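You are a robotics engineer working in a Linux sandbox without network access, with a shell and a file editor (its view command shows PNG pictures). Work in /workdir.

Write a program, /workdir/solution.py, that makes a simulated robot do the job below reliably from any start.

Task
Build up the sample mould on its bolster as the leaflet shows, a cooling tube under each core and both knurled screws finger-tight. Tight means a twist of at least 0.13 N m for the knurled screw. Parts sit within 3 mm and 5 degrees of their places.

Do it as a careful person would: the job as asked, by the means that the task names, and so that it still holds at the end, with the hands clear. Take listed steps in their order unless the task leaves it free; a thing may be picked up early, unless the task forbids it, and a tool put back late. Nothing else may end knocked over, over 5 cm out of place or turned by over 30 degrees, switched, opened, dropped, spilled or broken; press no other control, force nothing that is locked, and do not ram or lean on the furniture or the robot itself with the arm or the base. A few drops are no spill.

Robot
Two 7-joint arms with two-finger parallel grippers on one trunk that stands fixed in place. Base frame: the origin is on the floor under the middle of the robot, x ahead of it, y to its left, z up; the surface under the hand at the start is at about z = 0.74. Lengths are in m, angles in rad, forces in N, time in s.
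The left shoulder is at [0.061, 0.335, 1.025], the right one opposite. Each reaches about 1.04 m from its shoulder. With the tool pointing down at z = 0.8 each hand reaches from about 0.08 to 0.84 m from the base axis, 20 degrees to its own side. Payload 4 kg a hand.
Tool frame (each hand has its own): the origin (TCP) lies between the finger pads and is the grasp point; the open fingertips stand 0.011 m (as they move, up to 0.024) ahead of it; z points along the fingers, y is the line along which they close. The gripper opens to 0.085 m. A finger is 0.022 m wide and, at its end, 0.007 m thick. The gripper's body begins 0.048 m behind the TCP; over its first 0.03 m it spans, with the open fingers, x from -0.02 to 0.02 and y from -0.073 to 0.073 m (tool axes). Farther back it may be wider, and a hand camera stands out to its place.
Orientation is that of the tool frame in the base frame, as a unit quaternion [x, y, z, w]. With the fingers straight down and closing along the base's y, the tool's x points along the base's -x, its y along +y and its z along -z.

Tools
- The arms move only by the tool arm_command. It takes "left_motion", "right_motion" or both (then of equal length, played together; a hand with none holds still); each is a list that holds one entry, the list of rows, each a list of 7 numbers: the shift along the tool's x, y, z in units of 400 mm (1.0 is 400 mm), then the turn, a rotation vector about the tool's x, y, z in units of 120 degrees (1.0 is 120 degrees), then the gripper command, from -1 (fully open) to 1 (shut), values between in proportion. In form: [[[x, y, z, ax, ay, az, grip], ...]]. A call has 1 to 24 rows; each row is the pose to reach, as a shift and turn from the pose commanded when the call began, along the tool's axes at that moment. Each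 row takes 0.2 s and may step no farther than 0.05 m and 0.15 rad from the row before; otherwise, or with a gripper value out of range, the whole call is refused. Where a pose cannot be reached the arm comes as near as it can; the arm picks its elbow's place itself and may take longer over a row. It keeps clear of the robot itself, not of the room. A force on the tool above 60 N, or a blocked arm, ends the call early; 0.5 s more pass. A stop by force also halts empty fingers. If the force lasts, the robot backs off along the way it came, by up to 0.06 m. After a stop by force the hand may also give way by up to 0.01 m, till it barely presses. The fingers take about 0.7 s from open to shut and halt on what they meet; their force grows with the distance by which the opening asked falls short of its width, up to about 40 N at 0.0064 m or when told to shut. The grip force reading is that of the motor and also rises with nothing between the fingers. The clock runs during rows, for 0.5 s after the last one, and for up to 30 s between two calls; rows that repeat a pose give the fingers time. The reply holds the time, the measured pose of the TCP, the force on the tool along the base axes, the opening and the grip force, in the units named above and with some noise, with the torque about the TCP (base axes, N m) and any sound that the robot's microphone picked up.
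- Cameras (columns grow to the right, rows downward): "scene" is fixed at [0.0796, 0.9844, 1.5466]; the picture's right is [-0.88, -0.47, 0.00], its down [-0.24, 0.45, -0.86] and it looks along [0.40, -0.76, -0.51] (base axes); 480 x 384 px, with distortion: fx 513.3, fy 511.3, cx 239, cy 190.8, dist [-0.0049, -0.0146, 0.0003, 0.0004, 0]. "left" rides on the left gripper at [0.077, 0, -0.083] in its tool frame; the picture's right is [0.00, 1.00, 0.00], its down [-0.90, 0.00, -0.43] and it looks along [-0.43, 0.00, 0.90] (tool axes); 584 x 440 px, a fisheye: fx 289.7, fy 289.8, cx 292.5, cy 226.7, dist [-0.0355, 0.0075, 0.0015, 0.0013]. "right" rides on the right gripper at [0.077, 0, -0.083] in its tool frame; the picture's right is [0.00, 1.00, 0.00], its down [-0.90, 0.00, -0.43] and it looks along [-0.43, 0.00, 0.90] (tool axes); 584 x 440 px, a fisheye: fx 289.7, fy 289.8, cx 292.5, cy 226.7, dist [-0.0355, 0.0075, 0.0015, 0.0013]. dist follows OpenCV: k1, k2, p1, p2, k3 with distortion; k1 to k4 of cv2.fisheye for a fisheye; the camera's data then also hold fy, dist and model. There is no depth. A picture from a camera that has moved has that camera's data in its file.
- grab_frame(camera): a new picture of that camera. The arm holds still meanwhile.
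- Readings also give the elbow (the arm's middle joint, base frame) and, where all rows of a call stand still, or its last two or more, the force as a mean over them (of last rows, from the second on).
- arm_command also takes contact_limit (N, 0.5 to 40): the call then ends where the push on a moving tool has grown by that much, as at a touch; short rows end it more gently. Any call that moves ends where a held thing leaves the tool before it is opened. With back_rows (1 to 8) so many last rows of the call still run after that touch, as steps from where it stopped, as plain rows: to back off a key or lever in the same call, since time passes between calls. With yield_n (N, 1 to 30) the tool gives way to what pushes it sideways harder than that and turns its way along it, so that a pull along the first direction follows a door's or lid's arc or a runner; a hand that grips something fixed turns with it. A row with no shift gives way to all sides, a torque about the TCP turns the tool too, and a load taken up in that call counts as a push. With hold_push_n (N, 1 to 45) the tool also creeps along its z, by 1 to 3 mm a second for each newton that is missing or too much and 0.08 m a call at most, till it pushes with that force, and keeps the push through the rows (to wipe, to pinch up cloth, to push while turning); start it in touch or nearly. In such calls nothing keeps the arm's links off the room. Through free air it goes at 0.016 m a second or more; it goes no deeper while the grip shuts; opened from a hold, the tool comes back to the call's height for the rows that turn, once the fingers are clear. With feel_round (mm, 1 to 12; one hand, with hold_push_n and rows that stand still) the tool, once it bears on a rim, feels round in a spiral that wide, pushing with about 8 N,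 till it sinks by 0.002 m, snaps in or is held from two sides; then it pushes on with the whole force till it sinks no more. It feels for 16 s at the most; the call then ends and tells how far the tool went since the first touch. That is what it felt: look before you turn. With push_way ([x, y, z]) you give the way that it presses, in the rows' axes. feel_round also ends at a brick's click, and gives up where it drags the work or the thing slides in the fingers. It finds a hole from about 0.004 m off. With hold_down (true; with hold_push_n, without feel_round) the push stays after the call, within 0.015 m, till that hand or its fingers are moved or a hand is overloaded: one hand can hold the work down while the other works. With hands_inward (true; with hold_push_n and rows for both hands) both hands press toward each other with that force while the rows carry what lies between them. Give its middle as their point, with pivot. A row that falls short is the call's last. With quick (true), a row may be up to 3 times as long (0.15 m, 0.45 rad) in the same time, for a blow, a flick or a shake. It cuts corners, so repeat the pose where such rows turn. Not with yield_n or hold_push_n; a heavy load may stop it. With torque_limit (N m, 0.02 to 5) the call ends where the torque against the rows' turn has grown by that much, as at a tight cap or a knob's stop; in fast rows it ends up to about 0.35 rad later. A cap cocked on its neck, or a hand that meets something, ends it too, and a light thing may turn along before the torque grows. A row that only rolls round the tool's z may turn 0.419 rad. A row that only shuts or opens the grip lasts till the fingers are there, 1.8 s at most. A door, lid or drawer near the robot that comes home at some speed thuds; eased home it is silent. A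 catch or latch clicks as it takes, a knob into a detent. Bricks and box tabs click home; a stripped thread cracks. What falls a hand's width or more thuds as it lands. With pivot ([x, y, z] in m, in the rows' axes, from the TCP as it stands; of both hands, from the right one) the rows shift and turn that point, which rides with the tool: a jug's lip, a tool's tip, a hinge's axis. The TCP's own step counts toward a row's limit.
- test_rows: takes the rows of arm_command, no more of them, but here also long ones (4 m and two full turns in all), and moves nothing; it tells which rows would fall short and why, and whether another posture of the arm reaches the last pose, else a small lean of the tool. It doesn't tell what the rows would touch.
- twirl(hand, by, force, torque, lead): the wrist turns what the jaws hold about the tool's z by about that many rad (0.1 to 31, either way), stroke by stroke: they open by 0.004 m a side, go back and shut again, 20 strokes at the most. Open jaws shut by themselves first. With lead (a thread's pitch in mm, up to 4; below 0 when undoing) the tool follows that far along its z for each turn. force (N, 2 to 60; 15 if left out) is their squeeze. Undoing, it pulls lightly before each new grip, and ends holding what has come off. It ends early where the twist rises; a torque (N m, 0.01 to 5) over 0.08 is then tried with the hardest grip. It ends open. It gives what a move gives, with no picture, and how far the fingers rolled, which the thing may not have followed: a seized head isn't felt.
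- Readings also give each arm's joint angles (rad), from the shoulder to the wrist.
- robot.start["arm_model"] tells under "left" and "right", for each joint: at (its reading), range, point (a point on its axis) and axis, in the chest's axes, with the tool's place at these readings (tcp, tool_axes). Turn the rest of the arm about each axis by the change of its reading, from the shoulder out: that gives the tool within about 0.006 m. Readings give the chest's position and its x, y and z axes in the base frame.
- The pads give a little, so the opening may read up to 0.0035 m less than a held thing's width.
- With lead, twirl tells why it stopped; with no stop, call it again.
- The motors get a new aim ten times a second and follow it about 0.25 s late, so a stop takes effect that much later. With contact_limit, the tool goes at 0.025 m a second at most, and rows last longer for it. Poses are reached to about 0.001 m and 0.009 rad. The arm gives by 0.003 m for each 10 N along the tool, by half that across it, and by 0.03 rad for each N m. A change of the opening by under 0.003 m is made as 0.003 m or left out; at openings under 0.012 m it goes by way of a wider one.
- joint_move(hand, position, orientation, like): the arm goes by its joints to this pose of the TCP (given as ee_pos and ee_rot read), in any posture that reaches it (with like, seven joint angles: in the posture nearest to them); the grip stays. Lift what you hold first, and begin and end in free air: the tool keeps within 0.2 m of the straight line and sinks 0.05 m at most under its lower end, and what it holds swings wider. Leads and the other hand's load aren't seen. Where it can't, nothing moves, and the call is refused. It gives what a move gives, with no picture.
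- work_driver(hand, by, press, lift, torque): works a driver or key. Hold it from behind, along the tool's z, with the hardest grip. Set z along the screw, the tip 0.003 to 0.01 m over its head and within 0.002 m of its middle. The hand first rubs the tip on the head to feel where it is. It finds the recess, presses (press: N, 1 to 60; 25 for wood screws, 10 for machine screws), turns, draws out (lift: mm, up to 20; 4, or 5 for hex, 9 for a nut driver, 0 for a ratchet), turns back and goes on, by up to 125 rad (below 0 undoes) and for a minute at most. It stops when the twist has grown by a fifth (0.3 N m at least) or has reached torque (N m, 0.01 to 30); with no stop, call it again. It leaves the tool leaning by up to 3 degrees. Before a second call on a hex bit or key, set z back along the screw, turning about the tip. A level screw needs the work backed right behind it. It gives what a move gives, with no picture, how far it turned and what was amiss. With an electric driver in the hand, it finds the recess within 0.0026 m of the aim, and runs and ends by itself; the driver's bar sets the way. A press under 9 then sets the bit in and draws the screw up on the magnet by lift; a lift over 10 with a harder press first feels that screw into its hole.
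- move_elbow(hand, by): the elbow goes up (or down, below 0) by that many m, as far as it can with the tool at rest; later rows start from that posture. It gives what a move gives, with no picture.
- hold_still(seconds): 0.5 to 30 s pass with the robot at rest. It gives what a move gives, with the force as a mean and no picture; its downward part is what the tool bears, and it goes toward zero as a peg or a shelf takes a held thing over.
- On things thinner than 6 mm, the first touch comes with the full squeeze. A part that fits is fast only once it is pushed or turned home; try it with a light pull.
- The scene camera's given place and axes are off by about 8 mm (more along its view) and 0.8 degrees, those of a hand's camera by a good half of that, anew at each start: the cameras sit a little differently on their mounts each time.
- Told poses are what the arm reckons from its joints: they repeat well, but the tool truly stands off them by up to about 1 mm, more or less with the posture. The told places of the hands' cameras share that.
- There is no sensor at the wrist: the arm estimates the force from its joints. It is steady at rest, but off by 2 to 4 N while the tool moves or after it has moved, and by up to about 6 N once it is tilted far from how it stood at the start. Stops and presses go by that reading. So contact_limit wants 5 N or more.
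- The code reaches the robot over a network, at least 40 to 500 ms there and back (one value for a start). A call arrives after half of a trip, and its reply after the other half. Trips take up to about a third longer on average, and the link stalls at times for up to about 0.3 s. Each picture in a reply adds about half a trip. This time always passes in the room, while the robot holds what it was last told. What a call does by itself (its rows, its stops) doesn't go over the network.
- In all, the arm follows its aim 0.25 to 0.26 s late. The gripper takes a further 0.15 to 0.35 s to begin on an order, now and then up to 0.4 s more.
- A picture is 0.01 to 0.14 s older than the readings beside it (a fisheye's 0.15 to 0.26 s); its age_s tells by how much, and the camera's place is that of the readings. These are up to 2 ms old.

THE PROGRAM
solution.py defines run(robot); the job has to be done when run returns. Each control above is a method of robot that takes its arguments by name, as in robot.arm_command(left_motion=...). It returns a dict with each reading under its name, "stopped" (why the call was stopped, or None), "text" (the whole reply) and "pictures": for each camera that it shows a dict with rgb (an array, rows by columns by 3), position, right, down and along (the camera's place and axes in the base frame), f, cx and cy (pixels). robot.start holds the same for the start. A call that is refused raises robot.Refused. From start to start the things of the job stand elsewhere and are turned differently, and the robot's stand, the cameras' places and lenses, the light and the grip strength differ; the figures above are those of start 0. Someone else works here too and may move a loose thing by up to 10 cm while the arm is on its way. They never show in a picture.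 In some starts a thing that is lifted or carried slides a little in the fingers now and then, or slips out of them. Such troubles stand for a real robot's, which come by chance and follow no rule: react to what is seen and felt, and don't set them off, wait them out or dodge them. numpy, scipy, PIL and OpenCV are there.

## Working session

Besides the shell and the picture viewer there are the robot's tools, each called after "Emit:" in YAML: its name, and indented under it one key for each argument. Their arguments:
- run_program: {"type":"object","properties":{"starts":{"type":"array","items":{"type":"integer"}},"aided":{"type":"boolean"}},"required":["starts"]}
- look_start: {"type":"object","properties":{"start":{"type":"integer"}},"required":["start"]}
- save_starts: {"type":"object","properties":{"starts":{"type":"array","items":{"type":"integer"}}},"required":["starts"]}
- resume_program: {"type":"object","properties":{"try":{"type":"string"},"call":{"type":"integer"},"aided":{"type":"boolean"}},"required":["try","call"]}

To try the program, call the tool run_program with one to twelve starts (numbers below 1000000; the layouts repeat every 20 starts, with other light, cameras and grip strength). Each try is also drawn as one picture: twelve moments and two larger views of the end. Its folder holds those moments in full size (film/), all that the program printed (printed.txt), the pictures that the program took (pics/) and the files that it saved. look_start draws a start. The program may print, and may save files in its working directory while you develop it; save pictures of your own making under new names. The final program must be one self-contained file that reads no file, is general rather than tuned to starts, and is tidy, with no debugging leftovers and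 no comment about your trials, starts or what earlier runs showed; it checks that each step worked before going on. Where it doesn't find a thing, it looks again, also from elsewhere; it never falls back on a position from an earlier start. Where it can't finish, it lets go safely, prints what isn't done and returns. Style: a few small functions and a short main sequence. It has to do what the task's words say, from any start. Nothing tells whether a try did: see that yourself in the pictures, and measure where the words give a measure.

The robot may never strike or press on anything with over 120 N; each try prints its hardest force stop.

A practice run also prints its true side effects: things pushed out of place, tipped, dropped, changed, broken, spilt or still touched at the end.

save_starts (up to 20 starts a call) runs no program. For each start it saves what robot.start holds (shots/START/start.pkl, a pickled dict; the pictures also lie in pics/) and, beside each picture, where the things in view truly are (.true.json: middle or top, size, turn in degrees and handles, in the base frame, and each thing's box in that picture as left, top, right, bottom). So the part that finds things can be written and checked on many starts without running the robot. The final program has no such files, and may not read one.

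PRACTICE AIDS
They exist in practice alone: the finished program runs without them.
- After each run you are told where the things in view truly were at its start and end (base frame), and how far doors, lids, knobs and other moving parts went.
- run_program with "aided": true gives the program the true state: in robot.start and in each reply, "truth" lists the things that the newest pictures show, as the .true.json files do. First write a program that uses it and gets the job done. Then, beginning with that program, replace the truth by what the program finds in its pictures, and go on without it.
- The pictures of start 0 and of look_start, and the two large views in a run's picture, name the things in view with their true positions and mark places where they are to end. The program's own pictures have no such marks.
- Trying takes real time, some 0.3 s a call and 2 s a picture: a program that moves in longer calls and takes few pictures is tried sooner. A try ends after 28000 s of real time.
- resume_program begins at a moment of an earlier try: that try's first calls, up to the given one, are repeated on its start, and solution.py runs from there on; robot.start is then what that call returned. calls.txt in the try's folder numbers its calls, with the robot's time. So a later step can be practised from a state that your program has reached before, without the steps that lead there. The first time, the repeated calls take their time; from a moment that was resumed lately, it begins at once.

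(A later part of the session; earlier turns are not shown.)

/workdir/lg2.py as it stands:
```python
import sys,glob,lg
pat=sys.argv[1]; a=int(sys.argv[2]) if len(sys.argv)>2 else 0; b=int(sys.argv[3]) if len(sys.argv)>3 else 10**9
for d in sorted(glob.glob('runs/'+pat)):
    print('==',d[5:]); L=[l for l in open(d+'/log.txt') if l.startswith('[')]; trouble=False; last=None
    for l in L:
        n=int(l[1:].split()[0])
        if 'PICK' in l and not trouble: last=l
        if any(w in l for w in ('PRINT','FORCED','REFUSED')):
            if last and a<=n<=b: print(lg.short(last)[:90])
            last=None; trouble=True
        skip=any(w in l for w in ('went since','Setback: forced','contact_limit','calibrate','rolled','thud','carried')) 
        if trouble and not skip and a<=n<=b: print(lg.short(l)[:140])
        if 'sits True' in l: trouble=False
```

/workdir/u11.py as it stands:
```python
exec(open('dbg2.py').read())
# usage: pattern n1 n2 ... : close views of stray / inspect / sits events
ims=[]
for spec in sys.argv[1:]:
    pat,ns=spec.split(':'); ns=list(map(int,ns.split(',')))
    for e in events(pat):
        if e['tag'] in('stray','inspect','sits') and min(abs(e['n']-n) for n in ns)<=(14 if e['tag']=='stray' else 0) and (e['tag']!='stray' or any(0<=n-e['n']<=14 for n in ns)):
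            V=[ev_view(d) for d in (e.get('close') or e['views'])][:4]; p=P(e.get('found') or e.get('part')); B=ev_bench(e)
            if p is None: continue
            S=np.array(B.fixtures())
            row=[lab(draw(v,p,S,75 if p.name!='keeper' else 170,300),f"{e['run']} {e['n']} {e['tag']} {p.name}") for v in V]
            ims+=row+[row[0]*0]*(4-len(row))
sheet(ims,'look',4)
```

Emit:
run_program:
  starts: [13,14,16,18,11]
  aided: true

```text
start 13: the program ran to its end; ended at 1757 s after 797 calls; force stops 0; side effects: none; picture: runs/018_start13/film.png
truly, at the start (base frame, m): brass cooling tube middle [0.63, 0.101, 0.765], turned 97.0 degrees; mould core middle [0.338, 0.222, 0.766], turned 11.0 degrees; bronze stripper ring middle [0.317, -0.153, 0.746], turned -123.0 degrees; brass cooling tube middle [0.39, 0.169, 0.765], turned -140.0 degrees; mould core middle [0.559, 0.265, 0.766], turned -123.0 degrees; bronze stripper ring middle [0.507, -0.275, 0.746], turned 80.0 degrees; brass cooling tube middle [0.602, 0.058, 0.765], turned 8.0 degrees; mould core middle [0.486, 0.463, 0.766], turned 143.0 degrees; bronze stripper ring middle [0.46, -0.352, 0.746], turned 75.0 degrees; brass cooling tube middle [0.511, 0.312, 0.765], turned -162.0 degrees; mould core middle [0.332, 0.308, 0.766], turned 74.0 degrees; bronze stripper ring middle [0.326, -0.294, 0.746], turned -85.0 degrees; keeper bar middle [0.725, 0.325, 0.746], turned 24.0 degrees; keeper bar middle [0.585, -0.224, 0.746], turned -88.0 degrees; copper sprue puller middle [0.433, -0.011, 0.764], turned -107.0 degrees; thick guide pillar middle [0.333, -0.352, 0.784], turned -38.0 degrees
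truly, at the end (base frame, m): mould core middle [0.484, -0.016, 0.806], turned -1.0 degrees; bronze stripper ring middle [0.484, 0.076, 0.81], turned -108.0 degrees; mould core middle [0.556, -0.015, 0.806], turned -151.0 degrees; bronze stripper ring middle [0.555, -0.015, 0.81], turned 124.0 degrees; mould core middle [0.556, 0.077, 0.806], turned 99.0 degrees; bronze stripper ring middle [0.555, 0.076, 0.81], turned 120.0 degrees; mould core middle [0.484, 0.076, 0.806], turned 81.0 degrees; bronze stripper ring middle [0.483, -0.015, 0.81], turned -89.0 degrees; keeper bar middle [0.556, 0.031, 0.798], turned -90.0 degrees; keeper bar middle [0.484, 0.03, 0.798], turned -90.0 degrees; copper sprue puller middle [0.52, 0.03, 0.792], turned -146.0 degrees; thick guide pillar middle [0.568, 0.126, 0.812], turned 7.0 degrees; thin guide pillar middle [0.472, -0.066, 0.812], turned 80.0 degrees; knurled screw middle [0.484, 0.03, 0.8], turned 34.0 degrees; knurled screw middle [0.556, 0.03, 0.8], turned -88.0 degrees
Setback: the core is not in the fingers
calls 797 t 1756.6 cpu 105 MB 404

start 14: the program ran to its end; ended at 1739 s after 788 calls; force stops 0; side effects: none; picture: runs/018_start14/film.png
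truly, at the start (base frame, m): brass cooling tube middle [0.39, 0.287, 0.765], turned -27.0 degrees; mould core middle [0.464, 0.392, 0.766], turned 10.0 degrees; bronze stripper ring middle [0.611, -0.198, 0.746], turned 135.0 degrees; brass cooling tube middle [0.393, 0.348, 0.765], turned 149.0 degrees; mould core middle [0.297, 0.18, 0.766], turned -17.0 degrees; bronze stripper ring middle [0.31, -0.492, 0.746], turned 141.0 degrees; brass cooling tube middle [0.283, 0.368, 0.765], turned -111.0 degrees; mould core middle [0.409, 0.21, 0.766], turned 102.0 degrees; bronze stripper ring middle [0.426, -0.401, 0.746], turned -159.0 degrees; brass cooling tube middle [0.454, 0.343, 0.765], turned -121.0 degrees; mould core middle [0.676, 0.354, 0.766], turned 32.0 degrees; bronze stripper ring middle [0.543, -0.319, 0.746], turned -94.0 degrees; keeper bar middle [0.524, 0.268, 0.746], turned 2.0 degrees; keeper bar middle [0.329, -0.048, 0.746], turned -66.0 degrees; copper sprue puller middle [0.53, -0.149, 0.764], turned 157.0 degrees; thick guide pillar middle [0.68, -0.32, 0.784], turned -174.0 degrees
truly, at the end (base frame, m): mould core middle [0.506, 0.076, 0.806], turned -35.0 degrees; bronze stripper ring middle [0.506, -0.016, 0.81], turned 164.0 degrees; mould core middle [0.434, -0.016, 0.806], turned -74.0 degrees; bronze stripper ring middle [0.434, -0.016, 0.81], turned -147.0 degrees; mould core middle [0.506, -0.016, 0.806], turned 73.0 degrees; bronze stripper ring middle [0.434, 0.075, 0.81], turned -98.0 degrees; mould core middle [0.434, 0.076, 0.806], turned -2.0 degrees; bronze stripper ring middle [0.506, 0.076, 0.81], turned -49.0 degrees; keeper bar middle [0.506, 0.03, 0.798], turned -90.0 degrees; keeper bar middle [0.434, 0.03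, 0.798], turned -90.0 degrees; copper sprue puller middle [0.47, 0.03, 0.792], turned 149.0 degrees; thick guide pillar middle [0.518, 0.126, 0.812], turned -129.0 degrees; thin guide pillar middle [0.422, -0.066, 0.812], turned 90.0 degrees; knurled screw middle [0.434, 0.03, 0.8], turned 1.0 degrees; knurled screw middle [0.506, 0.03, 0.8], turned 84.0 degrees
Setback: the stripper ring is not in the fingers
calls 788 t 1738.9 cpu 87 MB 406

start 16: the program ran to its end; ended at 1858 s after 772 calls; force stops 0; side effects: none; picture: runs/018_start16/film.png
truly, at the start (base frame, m): brass cooling tube middle [0.549, 0.244, 0.765], turned 125.0 degrees; mould core middle [0.576, 0.166, 0.766], turned -16.0 degrees; bronze stripper ring middle [0.585, -0.33, 0.746], turned 104.0 degrees; brass cooling tube middle [0.446, 0.23, 0.746], turned -76.0 degrees; mould core middle [0.477, 0.195, 0.766], turned -52.0 degrees; bronze stripper ring middle [0.28, -0.23, 0.746], turned 26.0 degrees; brass cooling tube middle [0.662, 0.287, 0.765], turned 114.0 degrees; mould core middle [0.281, 0.269, 0.766], turned 79.0 degrees; bronze stripper ring middle [0.482, -0.302, 0.746], turned -85.0 degrees; brass cooling tube middle [0.617, 0.236, 0.765], turned -103.0 degrees; mould core middle [0.288, 0.175, 0.766], turned -11.0 degrees; bronze stripper ring middle [0.468, -0.393, 0.746], turned 164.0 degrees; keeper bar middle [0.329, 0.045, 0.746], turned -82.0 degrees; keeper bar middle [0.493, -0.221, 0.746], turned 3.0 degrees; copper sprue puller middle [0.304, -0.156, 0.764], turned 174.0 degrees; thick guide pillar middle [0.474, -0.465, 0.784], turned 153.0 degrees
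truly, at the end (base frame, m): mould core middle [0.506, 0.026, 0.806], turned -30.0 degrees; bronze stripper ring middle [0.507, 0.026, 0.81], turned 150.0 degrees; mould core middle [0.506, -0.066, 0.806], turned -84.0 degrees; bronze stripper ring middle [0.434, -0.066, 0.81], turned 87.0 degrees; mould core middle [0.434, 0.026, 0.806], turned 93.0 degrees; bronze stripper ring middle [0.506, -0.066, 0.81], turned -40.0 degrees; mould core middle [0.434, -0.066, 0.806], turned -71.0 degrees; bronze stripper ring middle [0.434, 0.026, 0.81], turned -120.0 degrees; keeper bar middle [0.434, -0.02, 0.798], turned -90.0 degrees; keeper bar middle [0.506, -0.02, 0.798], turned 90.0 degrees; copper sprue puller middle [0.47, -0.02, 0.792], turned 169.0 degrees; thick guide pillar middle [0.518, 0.076, 0.812], turned -147.0 degrees; thin guide pillar middle [0.422, -0.116, 0.812], turned -163.0 degrees; knurled screw middle [0.434, -0.02, 0.8], turned -96.0 degrees; knurled screw middle [0.506, -0.02, 0.8], turned -95.0 degrees
Setback: the thick guide pillar does not sit in its place
calls 772 t 1857.9 cpu 106 MB 334

start 18: the program ran to its end; ended at 2908 s after 1392 calls; force stops 0; side effects: none; picture: runs/018_start18/film.png
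truly, at the start (base frame, m): brass cooling tube middle [0.403, 0.103, 0.765], turned -147.0 degrees; mould core middle [0.574, 0.133, 0.766], turned -121.0 degrees; bronze stripper ring middle [0.384, -0.096, 0.746], turned 25.0 degrees; brass cooling tube middle [0.386, 0.062, 0.765], turned -138.0 degrees; mould core middle [0.511, 0.224, 0.766], turned -56.0 degrees; bronze stripper ring middle [0.475, -0.489, 0.746], turned -38.0 degrees; brass cooling tube middle [0.457, 0.166, 0.765], turned -4.0 degrees; mould core middle [0.51, 0.109, 0.766], turned 1.0 degrees; bronze stripper ring middle [0.6, -0.41, 0.746], turned -22.0 degrees; brass cooling tube middle [0.378, -0.019, 0.765], turned 79.0 degrees; mould core middle [0.336, 0.039, 0.766], turned -30.0 degrees; bronze stripper ring middle [0.344, -0.54, 0.746], turned -87.0 degrees; keeper bar middle [0.494, 0.419, 0.746], turned -14.0 degrees; keeper bar middle [0.572, -0.297, 0.746], turned -17.0 degrees; copper sprue puller middle [0.329, -0.402, 0.764], turned 4.0 degrees; thick guide pillar middle [0.386, -0.193, 0.784], turned -52.0 degrees
truly, at the end (base frame, m): mould core middle [0.556, -0.024, 0.806], turned -165.0 degrees; bronze stripper ring middle [0.384, -0.096, 0.746], turned 25.0 degrees; mould core middle [0.484, -0.116, 0.806], turned 82.0 degrees; bronze stripper ring middle [0.475, -0.489, 0.746], turned -38.0 degrees; mould core middle [0.556, -0.116, 0.806], turned -13.0 degrees; bronze stripper ring middle [0.6, -0.41, 0.746], turned -22.0 degrees; mould core middle [0.484, -0.024, 0.806], turned -31.0 degrees; bronze stripper ring middle [0.344, -0.54, 0.746], turned -87.0 degrees; keeper bar middle [0.556, -0.07, 0.798], turned -90.0 degrees; keeper bar middle [0.484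, -0.07, 0.798], turned 90.0 degrees; copper sprue puller middle [0.52, -0.07, 0.792], turned 50.0 degrees; thick guide pillar middle [0.386, -0.193, 0.784], turned -52.0 degrees; thin guide pillar middle [0.487, -0.393, 0.784], turned -158.0 degrees; knurled screw middle [0.556, -0.07, 0.806], turned -33.0 degrees; knurled screw middle [0.607, -0.24, 0.75], turned -5.0 degrees; mould leaflet middle [0.818, -0.117, 0.873], turned -85.0 degrees
Setback: the core is not in the fingers
Setback: stopped in row 4 (right hand): the held thing left the tool; the comma
Setback: the keeper bar does not sit in its place
Setback: the keeper bar does not sit in its place
Setback: the keeper bar does not sit in its place
Setback: the keeper bar does not sit in its place
Setback: the keeper bar does not sit in its place
Setback: a keeper bar is no longer where it was
Setback: it found no way there; nothing moved
Setback: it found no way there; nothing moved
Setback: no knurled screw was found where it could be gripped
Setback: a knurled screw is no longer where it was
Setback: the knurled screw is not in the fingers
Setback: the knurled screw is not in the fingers
^^^^^^^^^^^^^^^^^^^^^^^^^^^^^
SystemError: too many surveys

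calls 1390 t 2907.4 cpu 353 MB 535

start 11: the program ran to its end; ended at 1796 s after 723 calls; force stops 0; side effects: none; picture: runs/018_start11/film.png
truly, at the start (base frame, m): brass cooling tube middle [0.573, 0.301, 0.765], turned 7.0 degrees; mould core middle [0.633, 0.149, 0.766], turned 60.0 degrees; bronze stripper ring middle [0.462, -0.02, 0.746], turned -163.0 degrees; brass cooling tube middle [0.508, 0.104, 0.765], turned -90.0 degrees; mould core middle [0.768, -0.028, 0.766], turned 85.0 degrees; bronze stripper ring middle [0.802, -0.329, 0.746], turned -80.0 degrees; brass cooling tube middle [0.636, 0.218, 0.765], turned -130.0 degrees; mould core middle [0.554, 0.155, 0.766], turned 166.0 degrees; bronze stripper ring middle [0.58, -0.541, 0.746], turned 27.0 degrees; brass cooling tube middle [0.448, 0.263, 0.765], turned -49.0 degrees; mould core middle [0.485, 0.378, 0.766], turned 100.0 degrees; bronze stripper ring middle [0.735, -0.373, 0.746], turned -109.0 degrees; keeper bar middle [0.715, 0.4, 0.746], turned 121.0 degrees; keeper bar middle [0.624, -0.306, 0.746], turned -91.0 degrees; copper sprue puller middle [0.497, -0.178, 0.764], turned 149.0 degrees; thick guide pillar middle [0.55, -0.274, 0.784], turned -24.0 degrees
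truly, at the end (base frame, m): mould core middle [0.656, -0.023, 0.806], turned 28.0 degrees; bronze stripper ring middle [0.584, -0.024, 0.81], turned -163.0 degrees; mould core middle [0.656, -0.116, 0.806], turned 96.0 degrees; bronze stripper ring middle [0.584, -0.116, 0.81], turned -32.0 degrees; mould core middle [0.584, -0.116, 0.806], turned 136.0 degrees; bronze stripper ring middle [0.656, -0.116, 0.81], turned 88.0 degrees; mould core middle [0.584, -0.024, 0.806], turned 71.0 degrees; bronze stripper ring middle [0.657, -0.024, 0.81], turned -63.0 degrees; keeper bar middle [0.584, -0.07, 0.798], turned 90.0 degrees; keeper bar middle [0.656, -0.07, 0.798], turned -90.0 degrees; copper sprue puller middle [0.62, -0.07, 0.792], turned 146.0 degrees; thick guide pillar middle [0.668, 0.026, 0.812], turned 21.0 degrees; thin guide pillar middle [0.572, -0.166, 0.812], turned 151.0 degrees; knurled screw middle [0.584, -0.07, 0.8], turned -100.0 degrees; knurled screw middle [0.656, -0.07, 0.8], turned 83.0 degrees
calls 723 t 1795.9 cpu 72 MB 330
```

```bash
cd /workdir; python lg2.py '018_start18' | cut -c1-170; python lg2.py '018_start16'; python lg2.py '018_start1[34]'; grep -h -E "twirl|rolled" runs/018_start1[1346]/log.txt | sed -e "s/{.*}//" | cut -c1-130 | paste - - | cut -c1-170 | head -20
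```

```text
== 018_start18
[265] PICK core left cost 0.08 at [510 223 787] tilt 0 head -15 -> [555 -25 827] 0 -30 w 2
[270] PRINT the core is not in the fingers
[284] peaks [[462 115 792]]
[297] stray deck [core] -> [] core at [453 150 755] lean 95 0.58 err [-0 -0.1 -0.2] tilt 95 cpu 10
[303] inspect core shift [-0 -0.7 0] lean 0 [0.65 0.65] err [-0.2 -0.2 -0.5] tilt 0
[303] PICK core left cost 0.09 at [573 132 787] tilt 0 head -15 -> [555 -25 827] 0 -60 w 25.5
[325] sits True core [0.2 -0.3 0.5] [0.49 0.5] err [-0.4 -1 -0.5] tilt 0
[442] PICK keeper right cost 0.20 at [570 -298 763] tilt 0 head -17 -> [555 -71 843] 0 90 
[450] PRINT the held thing left the tool
[463] peaks [[618 -61 792] [578 -49 804]]
[475] stray deck [keeper] -> [] keeper at [633 -61 778] lean 27 0.63 err [-0.7 -1.5 -0.6] tilt 27 cpu 14
[482] inspect keeper shift [-0.5 -0.5 0] lean 0 [0.69 0.7] err [-0.9 -0.2 0] tilt 0
[482] PICK keeper left cost 0.22 at [493 418 763] tilt 0 head -14 -> [555 -71 843] 0 -90 w 44
[493] l feel [556 -69.9 841] w 0.044 | it sank and bears again or is held from two sides
[507] sits False keeper [-1.3 0.1 19.4] [0.49 0.71] err [0.6 -1 -20] tilt 7
[507] PRINT the keeper bar does not sit in its place
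[516] peaks [[542 -85 804] [542 -5 816] [598 -97 756]]
[528] stray deck [keeper] -> [] keeper at [555 -72 817] lean 8 0.69 err [-0.4 -1.8 -0.6] tilt 7 cpu 37
[534] inspect keeper shift [-0.4 -0.4 0.9] lean 8 [0.58 0.7] err [-0.8 -2.2 0.3] tilt 7
[534] PICK keeper right cost 0.93 at [551 -103 837] tilt 27 head -87 -> [555 -102 846] 24 -90 w 44
[555] sits False keeper [-0.9 -0.2 18.6] [0.48 0.71] err [-0.4 -1 -19] tilt 8
[555] PRINT the keeper bar does not sit in its place
[610] survey MB 455 missing [keeper] lying [(screw [313 -207 750]) (screw [600 -205 750])]
[620] peaks [[542 -89 804] [570 -141 816] [558 -17 752] [598 -89 760] [550 3 892]]
[632] stray deck [keeper] -> [] keeper at [555 -71 817] lean 9 0.7 err [-0.9 -1.1 0.2] tilt 8 cpu 19
[638] inspect keeper shift [-0.2 0.4 0.1] lean 9 [0.55 0.68] err [-1.2 -0.7 0.4] tilt 8
[638] PICK keeper right cost 1.06 at [551 -101 838] tilt 24 head -86 -> [555 -102 846] 24 -90 w 44
[659] sits False keeper [-1.3 -0.6 18.5] [0.61 0.71] err [0.6 -1 -19] tilt 8
[659] PRINT the keeper bar does not sit in its place
[668] peaks [[542 -89 804] [570 -141 816] [558 -17 756] [598 -89 760] [550 3 892]]
[680] stray deck [keeper] -> [] keeper at [555 -72 817] lean 10 0.69 err [-0.3 -1.7 -0.2] tilt 8 cpu 18
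[686] inspect keeper shift [-0.2 -0.5 -0] lean 9 [0.55 0.69] err [-0.5 -2.2 -0.2] tilt 8
[686] PICK keeper right cost 1.02 at [551 -103 836] tilt 26 head -86 -> [555 -102 846] 24 -90 w 44
[707] sits False keeper [-1.1 -0.1 18.8] [0.59 0.71] err [-0.4 -1 -19] tilt 8
[707] PRINT the keeper bar does not sit in its place
[716] peaks [[542 -89 804] [542 -5 812] [558 -17 752] [570 -141 816] [598 -89 760]]
[728] stray deck [keeper] -> [] keeper at [555 -71 817] lean 9 0.7 err [-1.1 -1.4 -0.1] tilt 8 cpu 20
[734] inspect keeper shift [-0.2 -0.5 0.5] lean 9 [0.56 0.69] err [-1.3 -2 0.4] tilt 8
[734] PICK keeper right cost 1.00 at [551 -102 837] tilt 25 head -86 -> [555 -102 846] 24 -90 w 44
[755] sits False keeper [-1 0.3 18.7] [0.57 0.72] err [-0.4 -2 -19] tilt 8
[755] PRINT the keeper bar does not sit in its place
[810] survey MB 478 missing [keeper] lying [(screw [313 -207 750]) (screw [601 -205 750])]
[820] peaks [[542 -89 804] [570 -141 816] [558 -17 752] [550 3 892]]
[832] stray deck [keeper] -> [] keeper at [555 -71 817] lean 9 0.7 err [-0.9 -2 -0.3] tilt 8 cpu 19
[838] inspect keeper shift [-0.6 -0.4 1.2] lean 9 [0.54 0.68] err [-1.5 -2.4 0.9] tilt 8
[838] PICK keeper right cost 0.95 at [551 -101 838] tilt 24 head -86 -> [555 -102 846] 24 -90 w 44
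[859] sits True keeper [0.7 0.3 -0.5] [0.73 0.73] err [-1.4 -1 0] tilt 0
[865] PRINT a keeper bar is no longer where it was
[874] peaks []
[929] peaks [[633 -64 784] [613 -40 892] [609 -100 892]]
[942] stray bench [keeper] -> [] keeper at [647 -63 775] lean 24 0.66 err [-0.8 -1.8 -0.1] tilt 24 cpu 16
[948] inspect keeper shift [-0.5 -0.1 0.2] lean 24 [0.38 0.64] err [-1.4 -1.9 0.1] tilt 24
[948] PICK keeper right cost 0.16 at [646 -62.9 797] tilt 0 head -1 -> [483 -80 846] 24 90 w 44
[970] sits True keeper [-0.3 -0.5 -0.7] [0.72 0.72] err [-0.4 -1 0] tilt 0
[979] PICK screw left cost 1.06 at [333 -204 775] tilt 19 head -169 -> [536 -71 830] 54 18
[986] REFUSED joint_move it found no way there; nothing moved {position: [0.54 -0.07 0.89] like: [1.06 0.75 0 1.81 -1.56 -0.78 -2.39]} [[0.9
[994] PRINT it found no way there; nothing moved
[1004] peaks []
[1059] peaks [[317 -212 752]]
[1072] stray bench [screw] -> [] screw at [315 -211 749] lean 73 0.58 cpu 5
[1082] inspect screw shift [0.7 1.4 0] lean 73 [0.57 0.57]
[1082] PICK screw left cost 1.66 at [332 -208 775] tilt 19 head -177 -> [536 -71 830] 54 180 w 20
[1088] left hand would fall short: row 13 14 15 16 17 (row 13: joint 6 7 at its end (1 is at the shoulder); short by 0.003 m and 1.536 rad; 
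[1088] no glide the arm cannot go there straight
[1088] REFUSED joint_move it found no way there; nothing moved {position: [0.54 -0.07 0.89] like: [1.06 0.75 0 1.81 -1.56 -0.78 -2.39]} [[0.
[1096] PRINT it found no way there; nothing moved
[1106] peaks []
[1161] peaks [[317 -208 752]]
[1174] stray bench [screw] -> [] screw at [314 -210 749] lean 73 0.58 cpu 6
[1184] inspect screw shift [-2.2 1.9 0.8] lean 90 [0.59 0.59]
[1184] PICK screw right cost 0.61 at [312 -208 765] tilt 0 head -180 -> [599 -539 765] 0 2 w 20
[1208] inspect screw shift [-3.1 -1.4 -0.8] lean 73 [0.57 0.57]
[1208] PICK screw right cost 0.35 at [573 -540 766] tilt 59 head 1 -> [560 -79.6 833] 14 -60 w 20
[1230] sits True screw [-0.1 -0.1 -0.4] [0.74 0.74]
[1244] PRINT no knurled screw was found where it could be gripped
[1302] survey MB 535 missing [] lying [(screw [617 -205 750])]
[1312] inspect screw NOT FOUND [616 -205 750] [0.39 0.41]
[1312] PRINT a knurled screw is no longer where it was
[1321] peaks [[622 -197 760]]
[1333] stray deck [screw] -> [] screw at [621 -197 755] lean 180 0.63 cpu 5
[1342] inspect screw shift [-0.5 -0.6 -0] lean 179 [0.42 0.61]
[1342] PICK screw right cost 1.05 at [624 -215 781] tilt 76 head 110 -> [626 -538 768] 15 2 w 10
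[1347] width 0
[1347] PRINT the knurled screw is not in the fingers
[1360] peaks [[614 -189 756]]
[1372] stray deck [screw] -> [] screw at [612 -193 756] lean 179 0.62 cpu 4
[1381] inspect screw shift [-0 -0.4 -0.6] lean 179 [0.49 0.6]
[1381] PICK screw right cost 1.54 at [616 -210 776] tilt 75 head 101 -> [621 -538 768] 15 2 w 10
[1386] r [615 -211 868] w 0 | the held thing left the tool
[1386] width 0
[1386] PRINT the knurled screw is not in the fingers
[1390] Traceback (most recent call last):
== 018_start16
[688] PICK thick right cost 0.05 at [475 -464 814] tilt 0 head -15 -> [519 77.3 842] 0 45 
[710] PRINT the thick guide pillar does not sit in its place
[719] peaks [[517 75 840] [517 79 792]]
[732] sits True thick [0.5 0.4 0.1] [0.48 0.48] err [1.4 1.3 0] tilt 0
== 018_start13
[336] PICK core left cost 0.13 at [342 222 788] tilt 12 head 0 -> [488 -16.5 828] 12 -15 w
[340] PRINT the core is not in the fingers
[352] peaks []
[408] peaks [[324 322 788]]
[420] stray bench [core] -> [] core at [324 320 766] lean 0 0.63 err [0.1 -0.4 -0.5] tilt 0 cpu 5
[426] inspect core shift [0.1 0.2 0] lean 0 [0.62 0.62] err [0.2 -0.2 -0.5] tilt 0
[426] PICK core left cost 0.13 at [329 319 788] tilt 12 head 0 -> [488 -16.5 828] 12 -15 w 25.5
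[447] sits True core [0.3 -0 0.9] [0.44 0.44] err [-0.6 0.8 -0.5] tilt 0
== 018_start14
[611] PICK ring right cost 0.44 at [313 -493 765] tilt 12 head -30 -> [436 -12.1 829] 12 4
[615] PRINT the stripper ring is not in the fingers
[628] peaks []
[684] peaks [[322 -450 752]]
[697] stray bench [ring] -> [] ring at [330 -441 746] lean 0 0.8 err [-1.2 0.1 0] tilt 0 cpu 7
[703] inspect ring shift [0.3 -0.3 0] lean 0 [0.8 0.8] err [-0.9 -0.1 0] tilt 0
[703] PICK ring right cost 0.44 at [334 -443 765] tilt 12 head -26 -> [436 -12.1 829] 12 45 w 40
[714] r feel [435 -12.3 829] w 0.0387 |
[728] sits True ring [0.9 0.5 0.5] [0.75 0.75] err [-0.8 0.6 0] tilt 0
[526 1237s]     twirl r  [656.9, -69.4, 830.5] F [-0.5, 0.5, 0.1] w 0.0297 | 	[526 1237s]         fingers rolled: 15.708
[528 1302s]     twirl r  [656.5, -70.5, 832.3] F [-0.1, 0.8, 0.9] w 0.0297 | 	[528 1302s]         fingers rolled: 10.437
[530 1315s]     twirl r  [656.3, -70.5, 833.3] F [-0.9, 2.8, 0.7] w 0.0297 | the twist at the wrist rose to the torque asked for	[530 1315s]         fingers rolled: 0.035
[546 1403s]     twirl r  [583.9, -70.0, 831.2] F [-0.5, 0.0, -0.5] w 0.0297 | 	[546 1403s]         fingers rolled: 15.882
[548 1466s]     twirl r  [583.8, -70.4, 830.9] F [0.9, 0.5, 0.6] w 0.0297 | the twist at the wrist rose to the torque asked for	[548 1466s]         fingers rolled: 8.744
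[593 1150s]     twirl l  [556.4, 30.0, 831.0] F [-0.1, 1.6, 1.6] w 0.0296 | 	[593 1150s]         fingers rolled: 15.882
[595 1212s]     twirl l  [556.2, 30.5, 831.6] F [0.4, 0.5, 1.4] w 0.0296 | the twist at the wrist rose to the torque asked for	[595 1212s]         fingers rolled: 8.762
[611 1301s]     twirl l  [484.3, 29.6, 830.1] F [-0.6, 0.9, 0.5] w 0.0296 | 	[611 1301s]         fingers rolled: 16.057
[613 1355s]     twirl l  [484.9, 29.7, 832.2] F [0.7, 1.5, 0.6] w 0.0304 | the twist at the wrist rose to the torque asked for	[613 1355s]         fingers rolled: 8.988
[484 948s]     twirl l  [506.6, 30.8, 828.6] F [-1.7, 0.4, 1.1] w 0.0296 | 	[484 948s]         fingers rolled: 16.057
[486 1010s]     twirl l  [506.5, 30.7, 831.7] F [1.6, 1.0, 1.3] w 0.0296 | the twist at the wrist rose to the torque asked for	[486 1010s]         fingers rolled: 8.762
[502 1098s]     twirl l  [434.3, 30.2, 829.2] F [-2.6, 1.1, 0.2] w 0.0291 | 	[502 1098s]         fingers rolled: 16.232
[504 1151s]     twirl l  [435.1, 31.3, 831.6] F [-0.9, 3.0, 0.4] w 0.0291 | the twist at the wrist rose to the torque asked for	[504 1151s]         fingers rolled: 8.884
[542 1219s]     twirl r  [507.0, -20.1, 829.5] F [0.8, 0.3, 0.7] w 0.0297 | 	[542 1219s]         fingers rolled: 15.882
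[544 1273s]     twirl r  [506.9, -20.3, 831.5] F [0.7, 0.7, 1.0] w 0.0297 | the twist at the wrist rose to the torque asked for	[544 1273s]         fingers rolled: 9.128
[560 1361s]     twirl r  [435.1, -19.9, 830.1] F [2.0, -0.9, 1.9] w 0.0297 | 	[560 1361s]         fingers rolled: 16.232
[562 1423s]     twirl r  [434.8, -19.6, 831.4] F [-0.2, -0.1, 1.3] w 0.0292 | the twist at the wrist rose to the torque asked for	[562 1423s]         fingers rolled: 8.74
```

```bash
cd /workdir && grep -E "^\[(70[0-9]|710) " runs/018_start16/log.txt | cut -c1-200; grep -E "^\[12(3[0-9]|4[0-4]) " runs/018_start18/log.txt | cut -c1-200;  grep -E "^\[134[2-7] " runs/018_start18/log.txt | cut -c1-200; grep -h "no glide" runs/018_*/log.txt | wc -l; grep -h "would fall" runs/018_*/log.txt | cut -c1-190; export OMP_NUM_THREADS=1 OPENBLAS_NUM_THREADS=1; python u11.py 018_start16:710 018_start18:1236,1237,1238,1239,1342
```

```text
[710 1706s] sits False thick [1.4, 3.1, -1.6] [0.45, 0.45] err [1.4, 1.3, 0.0] tilt 0
[710 1706s] PRINT Setback: the thick guide pillar does not sit in its place
[1230 2580s] sits True screw [-0.1, -0.1, -0.4] [0.74, 0.74] 
[1239 2592s] inspect screw shift [-0.1, 1.3, 0.0] lean 90 [0.58, 0.61] 
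[1239 2592s] DRAG screw right [30.0, 0.0, 0.0] [610.9, -202.2, 783.8] 11
[1242 2604s]     arm_command r {'contact_limit': 6} [611.1, -203.0, 786.0] F [1.3, 0.0, -0.4] w 0.0 | stopped in row 23 (right hand): the force on the tool changed by as much as was asked; the
[1243 2607s]     arm_command r {'hold_push_n': 6} [641.2, -202.9, 777.3] F [0.2, 0.1, -0.6] w 0.0 | 
[1244 2609s] PRINT Setback: no knurled screw was found where it could be gripped
[1342 2779s] inspect screw shift [-0.5, -0.6, -0.0] lean 179 [0.42, 0.61] 
[1342 2779s] PICK screw right cost 1.05 at [624.8, -215.7, 781.2] tilt 76 head 110.0 -> [626.0, -538.2, 768.0] 15 2.0 w 10.0
[1346 2804s]     arm_command r {'contact_limit': 8} [624.2, -215.4, 781.6] F [-2.2, -3.1, -0.2] w 0.0195 | 
[1347 2806s]     width 0.0
[1347 2806s] PRINT Setback: the knurled screw is not in the fingers
4
[520 930s]     right hand would fall short: row 24 (row 24: joint 7 at its end (1 is at the shoulder); short by 0.003 m and 0.419 rad; another posture of the arm reaches the last pose)
[218 449s]     left hand would fall short: row 21 (row 21: joint 6 at its end (1 is at the shoulder); short by 0.008 m and 4.922 rad; another posture of the arm reaches the last pose)
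[986 2080s]     left hand would fall short: row 13, 14, 15, 16, 17 (row 13: joint 6, 7 at its end (1 is at the shoulder); short by 0.003 m and 1.414 rad; another posture of the arm reach
[1088 2282s]     left hand would fall short: row 13, 14, 15, 16, 17 (row 13: joint 6, 7 at its end (1 is at the shoulder); short by 0.003 m and 1.536 rad; another posture of the arm reach
```

View /workdir/v/look.png

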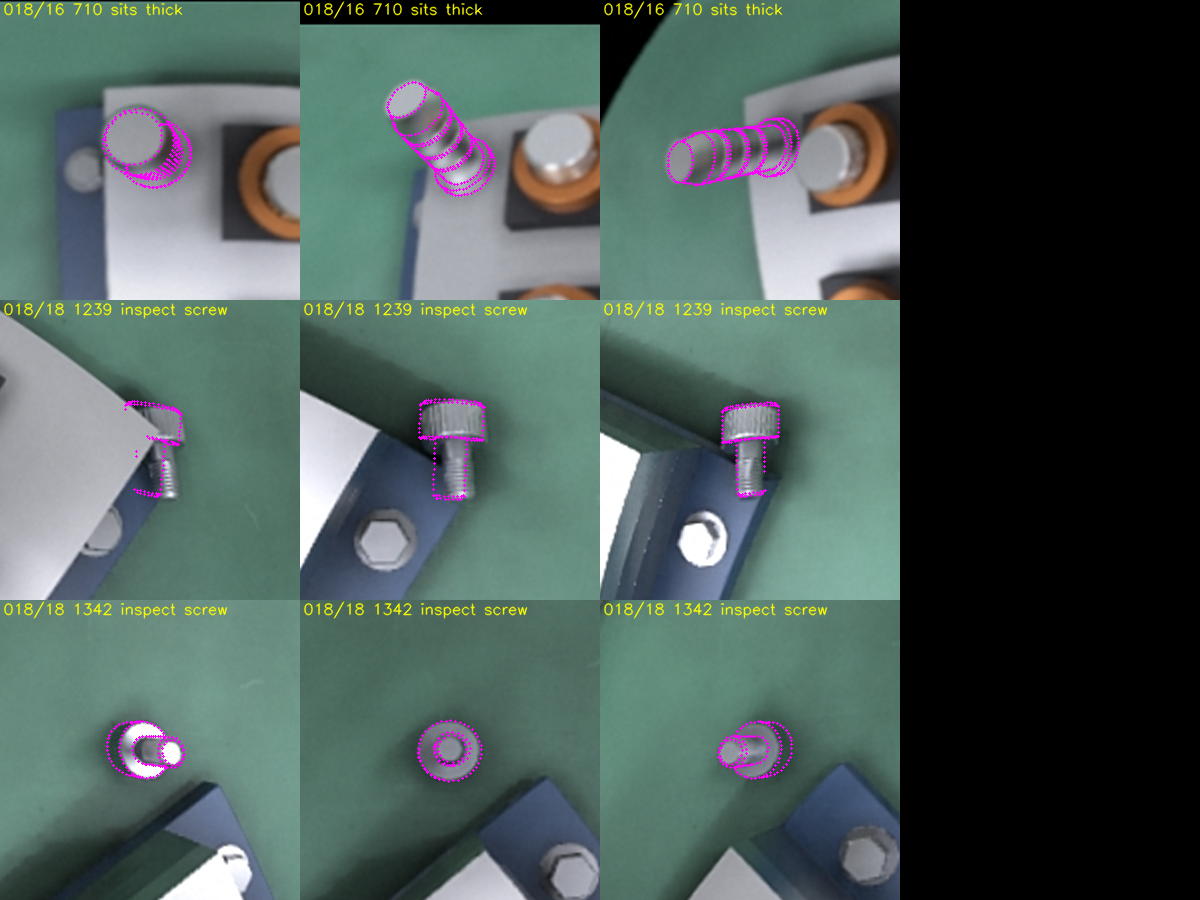

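```bash
cd /workdir && ls && wc -l src/*.py && cat build.sh
```

```text
ba0.pkl
ba1.py
ba2.py
ba3.py
base.py
build.sh
cal.pkl
cam.py
cand.pkl
dbg.py
dbg2.py
e1.py
e2.py
e3.py
e4.py
e5.py
e6.py
e7.py
ed.py
k1.py
lg.py
lg2.py
pics
prof.py
r1.pkl
r2.pkl
runs
s1.py
shots
solution.py
src
src_v1
src_v2
src_v3
st.py
start0
t1.py
t10.py
t11.py
t12.py
t13.py
t14.py
t15.py
t16.py
t17.py
t18.py
t19.py
t2.py
t20.py
t21.py
t22.py
t23.py
t24.py
t25.py
t26.py
t27.py
t28.py
t29.py
t3.py
t4.py
t5.py
t6.py
t7.py
t8.py
t9.py
u1.py
u10.py
u11.py
u12.py
u13.py
u14.py
u15.py
u16.py
u17.py
u18.py
u2.py
u3.py
u4.py
u5.py
u6.py
u7.py
u8.py
u9.py
util.py
v
  252 src/p1_model.py
  236 src/p2_vision.py
  175 src/p3_fit.py
  141 src/p4_arm.py
  185 src/p5_plan.py
  338 src/p6_bench.py
  253 src/p7_task.py
   59 src/x_arm.py
   28 src/x_cal.py
   75 src/x_det.py
   45 src/x_view.py
   34 src/z_data.py
   24 src/z_drop.py
  109 src/z_spy.py
 1954 total
#!/bin/bash
cd /workdir; out=solution.py; : > $out
first=1; for f in src/p[0-9]_*.py; do [ $first = 1 ] || printf '\n\n' >> $out; first=0; cat $f >> $out; done
for x in "$@"; do cat src/z_$x.py >> $out; done
python -c "import ast;ast.parse(open('solution.py').read())" && wc -l $out
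```

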